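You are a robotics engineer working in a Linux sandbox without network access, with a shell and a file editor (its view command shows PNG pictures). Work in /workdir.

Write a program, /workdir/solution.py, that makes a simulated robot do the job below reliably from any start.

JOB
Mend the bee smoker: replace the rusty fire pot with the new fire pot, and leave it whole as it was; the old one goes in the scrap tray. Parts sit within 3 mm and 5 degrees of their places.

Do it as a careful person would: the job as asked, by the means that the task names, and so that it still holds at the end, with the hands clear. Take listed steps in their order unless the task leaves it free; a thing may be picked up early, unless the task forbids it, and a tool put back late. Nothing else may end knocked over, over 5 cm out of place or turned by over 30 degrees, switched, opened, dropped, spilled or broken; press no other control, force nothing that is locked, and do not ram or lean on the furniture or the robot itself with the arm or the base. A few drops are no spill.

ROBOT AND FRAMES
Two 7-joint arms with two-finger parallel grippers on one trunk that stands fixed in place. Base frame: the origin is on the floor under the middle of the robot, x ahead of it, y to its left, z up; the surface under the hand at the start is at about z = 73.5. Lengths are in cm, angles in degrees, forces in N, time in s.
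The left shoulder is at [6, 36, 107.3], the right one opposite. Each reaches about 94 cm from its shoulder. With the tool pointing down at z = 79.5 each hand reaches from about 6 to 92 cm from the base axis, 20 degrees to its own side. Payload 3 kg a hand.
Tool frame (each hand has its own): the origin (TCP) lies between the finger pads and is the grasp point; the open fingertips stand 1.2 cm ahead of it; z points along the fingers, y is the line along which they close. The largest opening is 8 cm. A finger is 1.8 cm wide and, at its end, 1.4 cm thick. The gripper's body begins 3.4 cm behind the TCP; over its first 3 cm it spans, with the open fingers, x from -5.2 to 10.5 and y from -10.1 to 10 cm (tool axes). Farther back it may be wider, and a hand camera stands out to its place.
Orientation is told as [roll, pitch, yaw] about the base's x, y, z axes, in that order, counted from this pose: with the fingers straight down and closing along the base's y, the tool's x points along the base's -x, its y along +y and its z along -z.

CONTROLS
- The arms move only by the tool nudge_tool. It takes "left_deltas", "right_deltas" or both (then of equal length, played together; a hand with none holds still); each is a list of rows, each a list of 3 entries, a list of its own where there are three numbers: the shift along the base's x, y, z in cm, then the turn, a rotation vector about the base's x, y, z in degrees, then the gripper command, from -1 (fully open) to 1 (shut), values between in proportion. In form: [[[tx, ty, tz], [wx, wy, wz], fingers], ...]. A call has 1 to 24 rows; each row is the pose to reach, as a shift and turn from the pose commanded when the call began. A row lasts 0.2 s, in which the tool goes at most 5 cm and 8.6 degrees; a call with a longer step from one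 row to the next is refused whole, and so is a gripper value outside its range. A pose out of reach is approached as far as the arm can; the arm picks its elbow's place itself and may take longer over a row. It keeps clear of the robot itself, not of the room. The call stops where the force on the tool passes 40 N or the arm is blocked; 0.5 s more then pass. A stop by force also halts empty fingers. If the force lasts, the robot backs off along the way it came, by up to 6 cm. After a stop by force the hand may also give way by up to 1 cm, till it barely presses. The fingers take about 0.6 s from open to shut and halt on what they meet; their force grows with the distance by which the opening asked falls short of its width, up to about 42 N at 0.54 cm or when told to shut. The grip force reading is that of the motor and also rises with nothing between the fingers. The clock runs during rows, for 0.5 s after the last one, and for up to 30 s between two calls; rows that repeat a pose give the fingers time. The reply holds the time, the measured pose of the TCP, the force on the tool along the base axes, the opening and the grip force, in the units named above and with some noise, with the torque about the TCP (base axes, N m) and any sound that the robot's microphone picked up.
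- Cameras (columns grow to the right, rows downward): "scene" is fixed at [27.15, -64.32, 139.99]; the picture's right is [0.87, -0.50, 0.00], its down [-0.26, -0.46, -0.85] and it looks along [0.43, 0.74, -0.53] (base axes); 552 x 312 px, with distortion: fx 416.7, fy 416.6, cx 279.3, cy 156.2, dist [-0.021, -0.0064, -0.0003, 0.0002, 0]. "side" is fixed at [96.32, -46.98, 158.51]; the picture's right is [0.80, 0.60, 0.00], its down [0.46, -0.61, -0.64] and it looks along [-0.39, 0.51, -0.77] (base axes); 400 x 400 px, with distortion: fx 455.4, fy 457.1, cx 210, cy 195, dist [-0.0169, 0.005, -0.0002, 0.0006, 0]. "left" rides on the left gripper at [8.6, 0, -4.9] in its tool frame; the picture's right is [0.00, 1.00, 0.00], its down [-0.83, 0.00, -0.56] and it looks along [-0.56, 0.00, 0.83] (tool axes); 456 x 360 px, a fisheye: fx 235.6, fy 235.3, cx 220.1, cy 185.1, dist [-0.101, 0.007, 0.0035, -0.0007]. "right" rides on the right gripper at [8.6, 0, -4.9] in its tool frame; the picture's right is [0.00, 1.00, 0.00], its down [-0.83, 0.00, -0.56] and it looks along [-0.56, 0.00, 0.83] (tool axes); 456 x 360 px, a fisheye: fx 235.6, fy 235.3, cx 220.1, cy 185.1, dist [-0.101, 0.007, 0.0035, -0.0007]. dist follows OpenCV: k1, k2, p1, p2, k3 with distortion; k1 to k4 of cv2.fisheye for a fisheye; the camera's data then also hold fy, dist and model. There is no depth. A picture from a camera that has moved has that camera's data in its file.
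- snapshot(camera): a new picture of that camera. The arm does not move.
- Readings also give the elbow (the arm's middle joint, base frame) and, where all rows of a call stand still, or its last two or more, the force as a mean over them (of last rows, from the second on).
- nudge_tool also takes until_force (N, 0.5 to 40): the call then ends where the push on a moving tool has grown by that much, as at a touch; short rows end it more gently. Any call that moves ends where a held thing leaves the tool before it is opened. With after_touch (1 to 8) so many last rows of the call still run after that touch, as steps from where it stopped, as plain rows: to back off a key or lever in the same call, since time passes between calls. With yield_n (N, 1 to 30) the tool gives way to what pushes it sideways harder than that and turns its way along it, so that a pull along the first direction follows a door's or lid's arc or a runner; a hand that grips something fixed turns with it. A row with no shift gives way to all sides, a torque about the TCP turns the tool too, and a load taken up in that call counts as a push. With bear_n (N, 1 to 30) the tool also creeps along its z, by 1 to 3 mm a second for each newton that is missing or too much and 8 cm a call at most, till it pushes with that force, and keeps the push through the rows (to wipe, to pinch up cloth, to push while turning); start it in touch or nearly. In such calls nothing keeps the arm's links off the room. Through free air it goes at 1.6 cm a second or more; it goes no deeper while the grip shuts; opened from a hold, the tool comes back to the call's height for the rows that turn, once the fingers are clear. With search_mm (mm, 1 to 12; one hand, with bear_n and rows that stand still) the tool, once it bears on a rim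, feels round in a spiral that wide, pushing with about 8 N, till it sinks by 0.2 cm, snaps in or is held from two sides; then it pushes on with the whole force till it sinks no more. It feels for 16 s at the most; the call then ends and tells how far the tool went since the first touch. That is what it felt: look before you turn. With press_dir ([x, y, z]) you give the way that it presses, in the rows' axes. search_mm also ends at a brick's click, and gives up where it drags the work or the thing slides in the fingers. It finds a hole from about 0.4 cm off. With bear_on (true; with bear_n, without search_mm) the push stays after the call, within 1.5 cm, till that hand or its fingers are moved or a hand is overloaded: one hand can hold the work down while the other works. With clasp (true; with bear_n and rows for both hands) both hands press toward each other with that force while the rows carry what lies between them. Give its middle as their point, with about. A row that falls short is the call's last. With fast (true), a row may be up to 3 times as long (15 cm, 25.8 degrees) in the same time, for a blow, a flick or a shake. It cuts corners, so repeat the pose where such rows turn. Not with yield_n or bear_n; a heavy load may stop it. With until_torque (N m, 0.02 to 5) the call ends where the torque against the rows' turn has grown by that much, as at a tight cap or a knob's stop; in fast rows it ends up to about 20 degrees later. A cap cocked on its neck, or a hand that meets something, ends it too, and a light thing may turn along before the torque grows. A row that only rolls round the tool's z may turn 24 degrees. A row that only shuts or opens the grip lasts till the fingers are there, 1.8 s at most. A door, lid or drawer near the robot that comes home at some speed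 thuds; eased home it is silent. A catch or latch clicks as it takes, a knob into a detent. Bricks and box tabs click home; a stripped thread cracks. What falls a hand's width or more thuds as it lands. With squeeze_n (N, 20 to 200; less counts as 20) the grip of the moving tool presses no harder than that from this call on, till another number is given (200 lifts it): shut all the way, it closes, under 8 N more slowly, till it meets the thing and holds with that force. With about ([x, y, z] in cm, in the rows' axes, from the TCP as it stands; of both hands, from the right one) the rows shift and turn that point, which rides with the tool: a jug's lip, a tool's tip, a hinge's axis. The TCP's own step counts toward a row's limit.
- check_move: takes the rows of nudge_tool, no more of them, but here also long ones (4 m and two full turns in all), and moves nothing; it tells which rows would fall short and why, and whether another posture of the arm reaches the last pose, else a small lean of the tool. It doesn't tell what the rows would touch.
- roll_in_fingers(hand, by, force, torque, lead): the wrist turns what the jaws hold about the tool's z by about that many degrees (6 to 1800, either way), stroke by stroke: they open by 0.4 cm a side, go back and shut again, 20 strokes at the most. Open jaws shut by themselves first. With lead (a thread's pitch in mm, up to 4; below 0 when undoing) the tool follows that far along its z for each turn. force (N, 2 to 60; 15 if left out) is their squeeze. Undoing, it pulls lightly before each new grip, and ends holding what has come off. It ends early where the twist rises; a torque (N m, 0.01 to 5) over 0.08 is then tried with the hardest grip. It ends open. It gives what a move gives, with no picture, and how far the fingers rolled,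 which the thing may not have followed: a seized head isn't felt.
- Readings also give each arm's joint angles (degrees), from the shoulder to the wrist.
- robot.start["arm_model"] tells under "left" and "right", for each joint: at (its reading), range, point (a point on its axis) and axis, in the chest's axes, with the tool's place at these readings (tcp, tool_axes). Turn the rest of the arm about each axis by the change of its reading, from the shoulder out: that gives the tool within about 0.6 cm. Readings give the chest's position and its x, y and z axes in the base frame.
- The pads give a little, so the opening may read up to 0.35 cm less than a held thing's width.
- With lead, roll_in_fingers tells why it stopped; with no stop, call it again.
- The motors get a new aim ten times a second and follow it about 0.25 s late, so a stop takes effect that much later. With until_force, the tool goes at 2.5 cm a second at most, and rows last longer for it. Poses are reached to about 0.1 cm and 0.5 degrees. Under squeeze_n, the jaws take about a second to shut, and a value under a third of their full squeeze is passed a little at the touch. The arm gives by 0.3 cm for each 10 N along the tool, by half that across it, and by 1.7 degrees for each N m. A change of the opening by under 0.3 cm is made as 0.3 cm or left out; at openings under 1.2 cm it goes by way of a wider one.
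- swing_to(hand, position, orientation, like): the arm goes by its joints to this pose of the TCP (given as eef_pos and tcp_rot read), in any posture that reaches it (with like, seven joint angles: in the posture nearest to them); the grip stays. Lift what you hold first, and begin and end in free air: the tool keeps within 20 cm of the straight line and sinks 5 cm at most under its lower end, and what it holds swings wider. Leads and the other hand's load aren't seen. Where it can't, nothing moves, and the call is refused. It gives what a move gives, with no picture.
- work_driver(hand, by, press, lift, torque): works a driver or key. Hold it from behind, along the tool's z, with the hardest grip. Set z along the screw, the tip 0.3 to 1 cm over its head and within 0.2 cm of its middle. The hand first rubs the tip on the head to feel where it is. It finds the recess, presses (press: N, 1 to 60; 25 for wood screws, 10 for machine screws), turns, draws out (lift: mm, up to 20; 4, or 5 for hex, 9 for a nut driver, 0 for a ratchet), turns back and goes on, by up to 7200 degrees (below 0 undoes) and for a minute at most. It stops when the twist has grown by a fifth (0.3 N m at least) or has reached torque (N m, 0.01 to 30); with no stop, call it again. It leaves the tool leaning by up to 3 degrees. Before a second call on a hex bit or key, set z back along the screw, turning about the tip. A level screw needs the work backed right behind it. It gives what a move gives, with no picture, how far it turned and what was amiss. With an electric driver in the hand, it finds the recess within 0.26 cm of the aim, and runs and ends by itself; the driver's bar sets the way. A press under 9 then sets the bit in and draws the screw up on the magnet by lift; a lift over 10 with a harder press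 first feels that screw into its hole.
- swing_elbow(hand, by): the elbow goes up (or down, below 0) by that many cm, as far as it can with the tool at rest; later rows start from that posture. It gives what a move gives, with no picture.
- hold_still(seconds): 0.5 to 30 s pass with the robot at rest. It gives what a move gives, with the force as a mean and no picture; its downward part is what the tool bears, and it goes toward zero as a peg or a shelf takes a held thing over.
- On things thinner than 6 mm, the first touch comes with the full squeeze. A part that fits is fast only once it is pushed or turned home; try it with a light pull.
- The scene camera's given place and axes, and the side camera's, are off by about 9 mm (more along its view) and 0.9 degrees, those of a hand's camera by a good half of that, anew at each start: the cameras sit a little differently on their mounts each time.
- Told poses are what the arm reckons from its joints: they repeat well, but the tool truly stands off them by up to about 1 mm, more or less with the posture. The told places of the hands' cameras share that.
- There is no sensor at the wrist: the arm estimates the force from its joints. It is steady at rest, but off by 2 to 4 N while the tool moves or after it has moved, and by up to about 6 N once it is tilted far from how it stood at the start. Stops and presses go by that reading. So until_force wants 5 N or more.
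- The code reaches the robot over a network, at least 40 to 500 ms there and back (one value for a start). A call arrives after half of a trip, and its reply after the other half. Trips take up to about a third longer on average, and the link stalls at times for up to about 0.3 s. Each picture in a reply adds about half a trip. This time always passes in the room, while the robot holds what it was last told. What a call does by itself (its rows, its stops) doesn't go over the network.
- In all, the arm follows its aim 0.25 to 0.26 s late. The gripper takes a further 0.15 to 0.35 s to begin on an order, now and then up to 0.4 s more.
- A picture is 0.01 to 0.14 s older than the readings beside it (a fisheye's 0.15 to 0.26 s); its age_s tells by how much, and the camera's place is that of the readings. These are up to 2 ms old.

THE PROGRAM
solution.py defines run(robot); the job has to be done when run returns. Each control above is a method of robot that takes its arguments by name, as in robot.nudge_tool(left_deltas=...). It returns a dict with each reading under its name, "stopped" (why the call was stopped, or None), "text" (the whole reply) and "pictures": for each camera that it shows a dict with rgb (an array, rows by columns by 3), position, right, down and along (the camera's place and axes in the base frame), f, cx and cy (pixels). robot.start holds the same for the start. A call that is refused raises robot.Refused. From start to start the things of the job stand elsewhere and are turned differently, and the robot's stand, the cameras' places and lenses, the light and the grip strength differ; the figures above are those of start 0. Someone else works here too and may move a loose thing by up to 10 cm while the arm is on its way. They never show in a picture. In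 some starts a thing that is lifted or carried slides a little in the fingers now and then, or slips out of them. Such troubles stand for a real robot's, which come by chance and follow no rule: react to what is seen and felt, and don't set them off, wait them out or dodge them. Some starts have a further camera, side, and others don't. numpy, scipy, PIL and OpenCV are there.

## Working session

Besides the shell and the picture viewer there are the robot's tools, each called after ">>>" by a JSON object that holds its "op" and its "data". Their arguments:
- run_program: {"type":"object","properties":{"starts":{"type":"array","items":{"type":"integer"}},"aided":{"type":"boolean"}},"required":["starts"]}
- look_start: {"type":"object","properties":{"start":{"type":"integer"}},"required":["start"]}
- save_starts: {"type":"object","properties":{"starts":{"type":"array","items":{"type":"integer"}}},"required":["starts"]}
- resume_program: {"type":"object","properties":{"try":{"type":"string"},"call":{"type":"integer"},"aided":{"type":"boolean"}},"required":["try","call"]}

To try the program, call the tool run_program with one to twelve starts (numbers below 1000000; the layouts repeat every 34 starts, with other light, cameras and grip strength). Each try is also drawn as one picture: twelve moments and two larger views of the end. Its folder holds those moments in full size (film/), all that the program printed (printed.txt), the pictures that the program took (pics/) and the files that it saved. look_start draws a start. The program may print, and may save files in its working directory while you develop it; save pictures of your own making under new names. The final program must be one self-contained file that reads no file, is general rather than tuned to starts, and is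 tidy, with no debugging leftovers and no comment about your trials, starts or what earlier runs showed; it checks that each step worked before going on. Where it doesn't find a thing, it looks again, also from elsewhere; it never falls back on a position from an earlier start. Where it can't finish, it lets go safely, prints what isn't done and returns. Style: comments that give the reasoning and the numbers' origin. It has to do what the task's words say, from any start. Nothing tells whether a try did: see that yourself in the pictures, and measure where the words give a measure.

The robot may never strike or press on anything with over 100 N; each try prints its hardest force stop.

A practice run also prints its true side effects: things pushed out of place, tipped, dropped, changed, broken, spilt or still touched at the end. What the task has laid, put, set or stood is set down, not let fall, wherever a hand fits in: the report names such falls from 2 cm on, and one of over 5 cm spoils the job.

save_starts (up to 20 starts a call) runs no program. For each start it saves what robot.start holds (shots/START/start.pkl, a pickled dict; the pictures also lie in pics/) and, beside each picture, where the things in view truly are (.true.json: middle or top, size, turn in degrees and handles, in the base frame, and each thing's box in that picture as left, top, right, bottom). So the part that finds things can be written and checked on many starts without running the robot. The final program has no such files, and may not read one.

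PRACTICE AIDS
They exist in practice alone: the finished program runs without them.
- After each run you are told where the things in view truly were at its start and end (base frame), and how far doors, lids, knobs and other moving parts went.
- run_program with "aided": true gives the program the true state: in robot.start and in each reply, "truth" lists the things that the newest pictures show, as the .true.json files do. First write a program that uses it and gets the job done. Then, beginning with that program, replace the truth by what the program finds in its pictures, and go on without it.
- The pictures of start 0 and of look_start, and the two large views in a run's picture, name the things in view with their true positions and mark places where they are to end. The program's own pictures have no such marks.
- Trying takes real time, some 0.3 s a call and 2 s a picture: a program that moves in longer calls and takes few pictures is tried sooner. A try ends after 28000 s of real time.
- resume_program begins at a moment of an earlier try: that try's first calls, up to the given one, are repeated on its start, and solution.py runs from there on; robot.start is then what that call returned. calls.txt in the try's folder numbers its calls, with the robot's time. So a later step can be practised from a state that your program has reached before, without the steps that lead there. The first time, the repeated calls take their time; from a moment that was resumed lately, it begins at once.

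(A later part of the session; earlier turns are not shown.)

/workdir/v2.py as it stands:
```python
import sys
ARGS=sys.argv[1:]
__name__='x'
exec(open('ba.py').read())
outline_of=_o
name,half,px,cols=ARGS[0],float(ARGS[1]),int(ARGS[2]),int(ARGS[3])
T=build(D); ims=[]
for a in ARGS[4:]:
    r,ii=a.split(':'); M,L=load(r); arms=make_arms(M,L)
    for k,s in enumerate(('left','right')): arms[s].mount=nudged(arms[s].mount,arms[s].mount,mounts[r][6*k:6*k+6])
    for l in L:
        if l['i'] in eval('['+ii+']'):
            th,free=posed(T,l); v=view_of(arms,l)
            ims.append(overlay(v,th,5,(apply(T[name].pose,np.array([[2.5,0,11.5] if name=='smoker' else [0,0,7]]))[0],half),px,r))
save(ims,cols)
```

View /workdir/v/a.png

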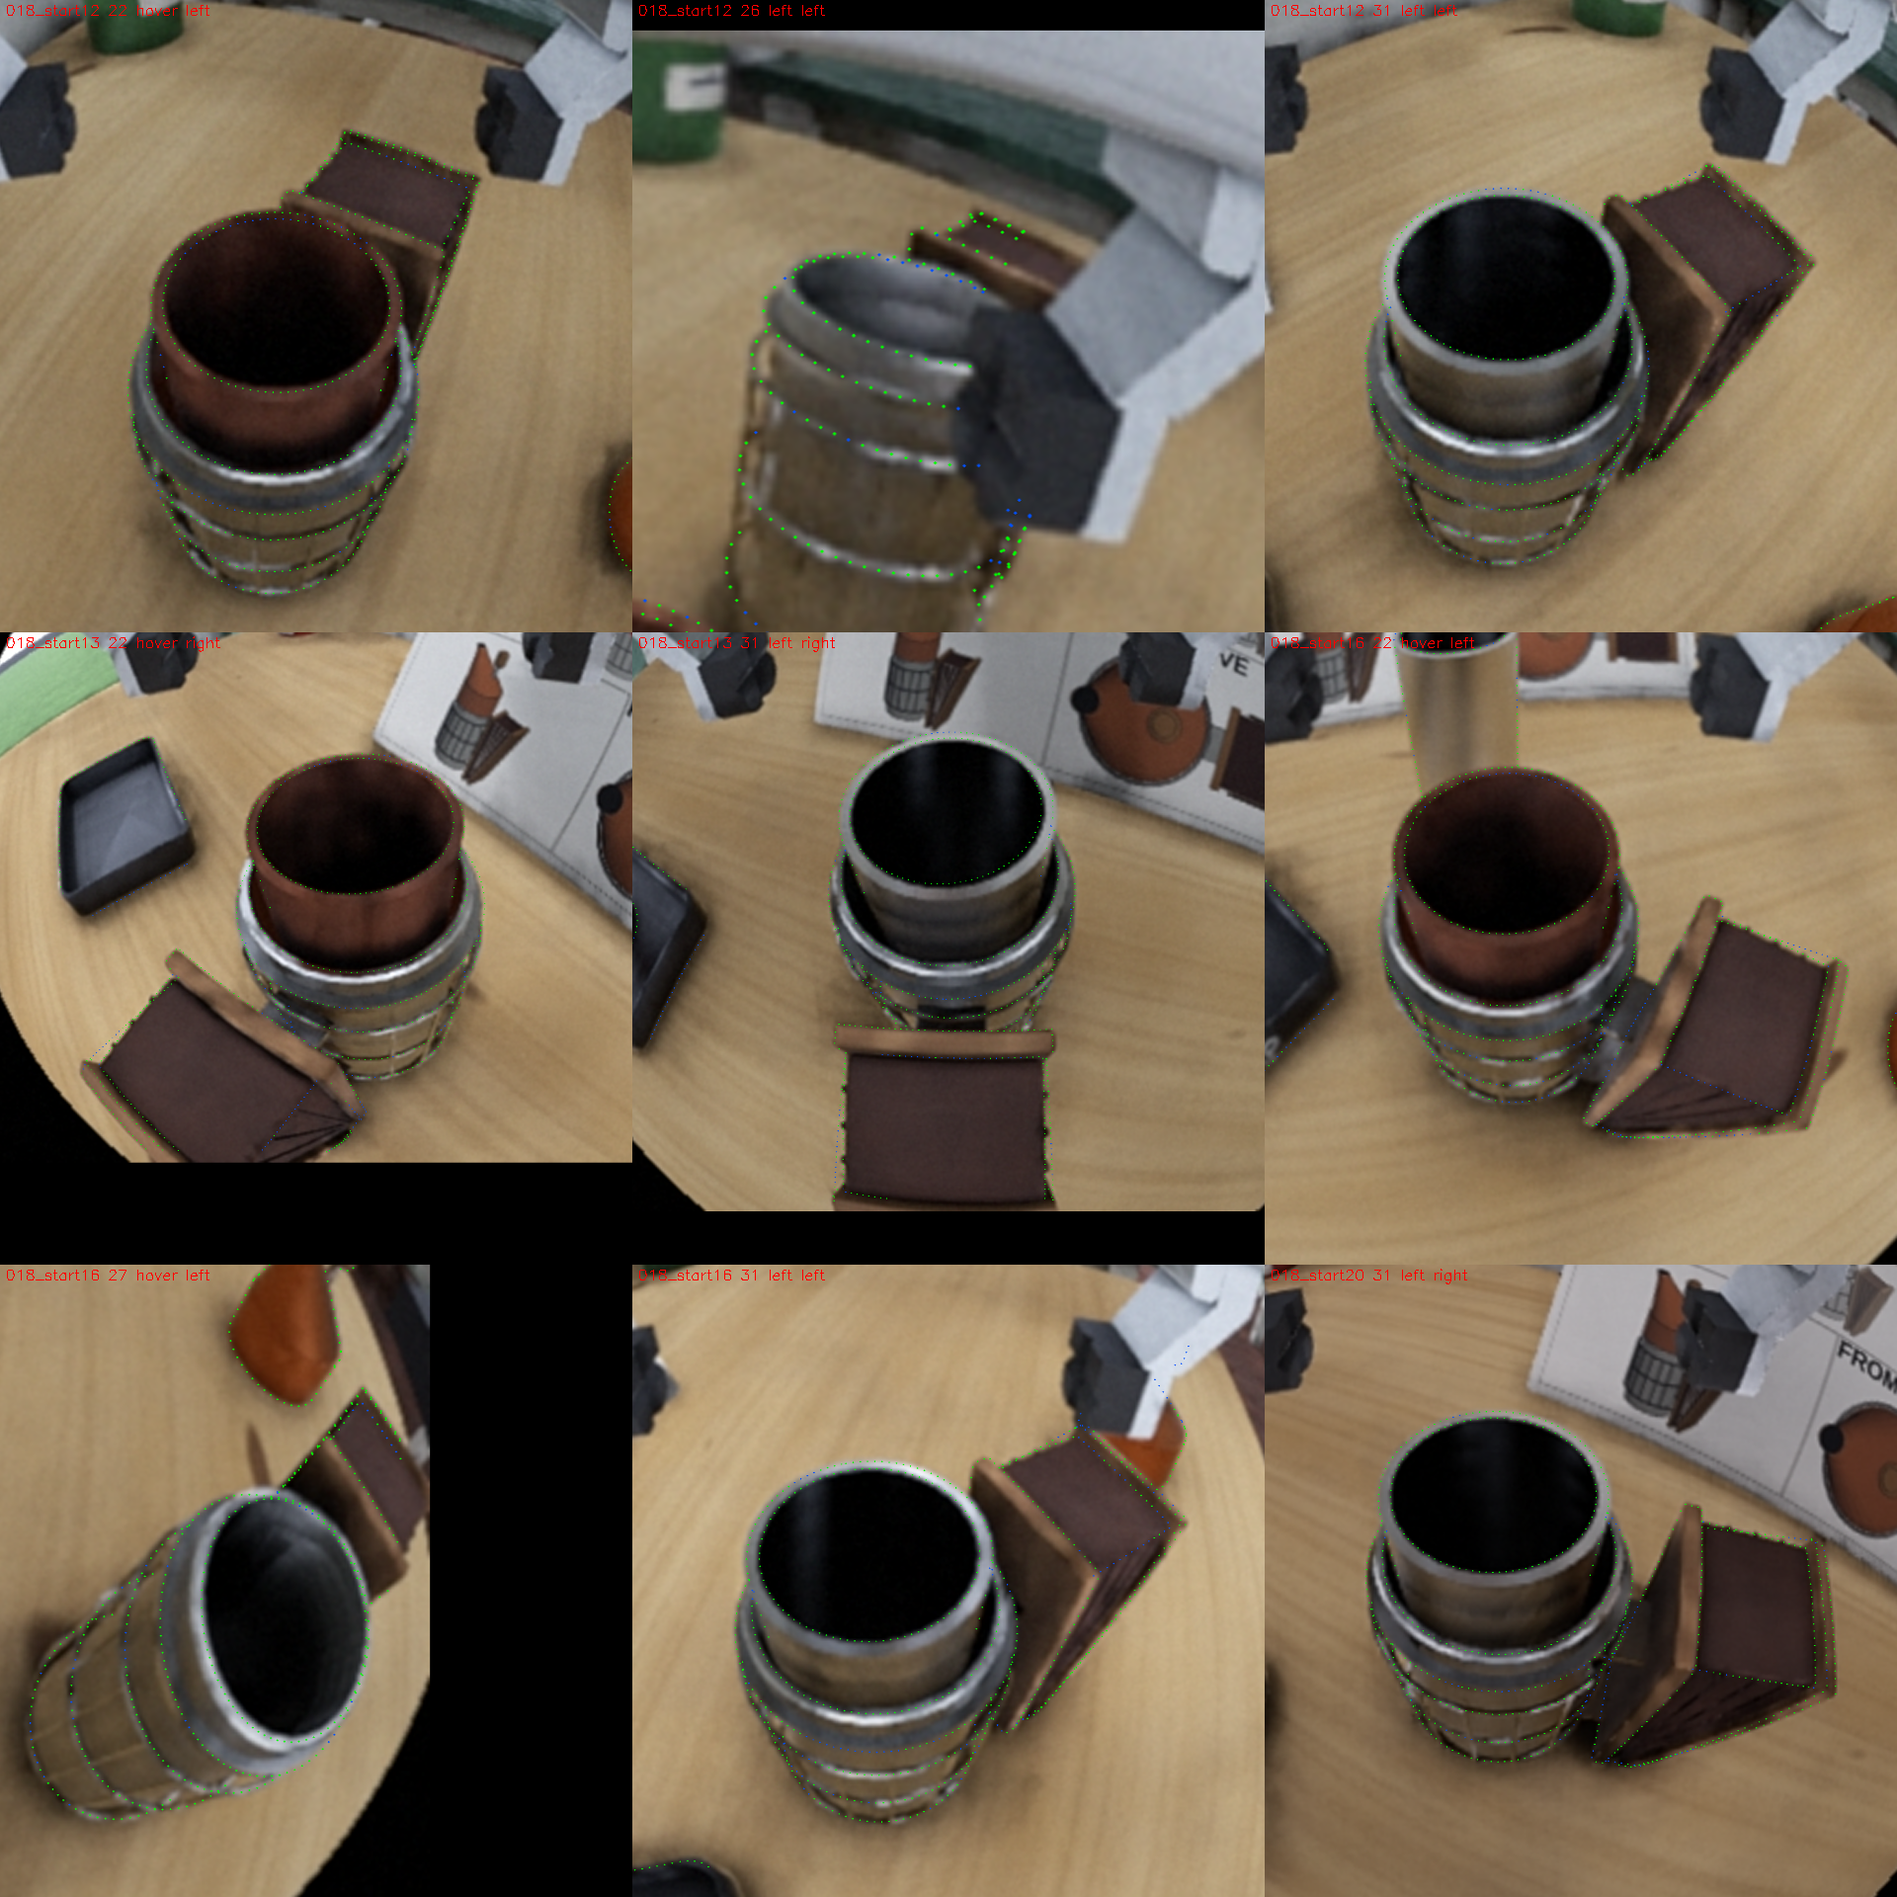

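```bash
cd /workdir && python v2.py nozzle 8.5 640 3 018_start12:14,15,21 018_start13:15,33,38 018_start16:15,33 018_start20:21
```

```text
(no output)
```

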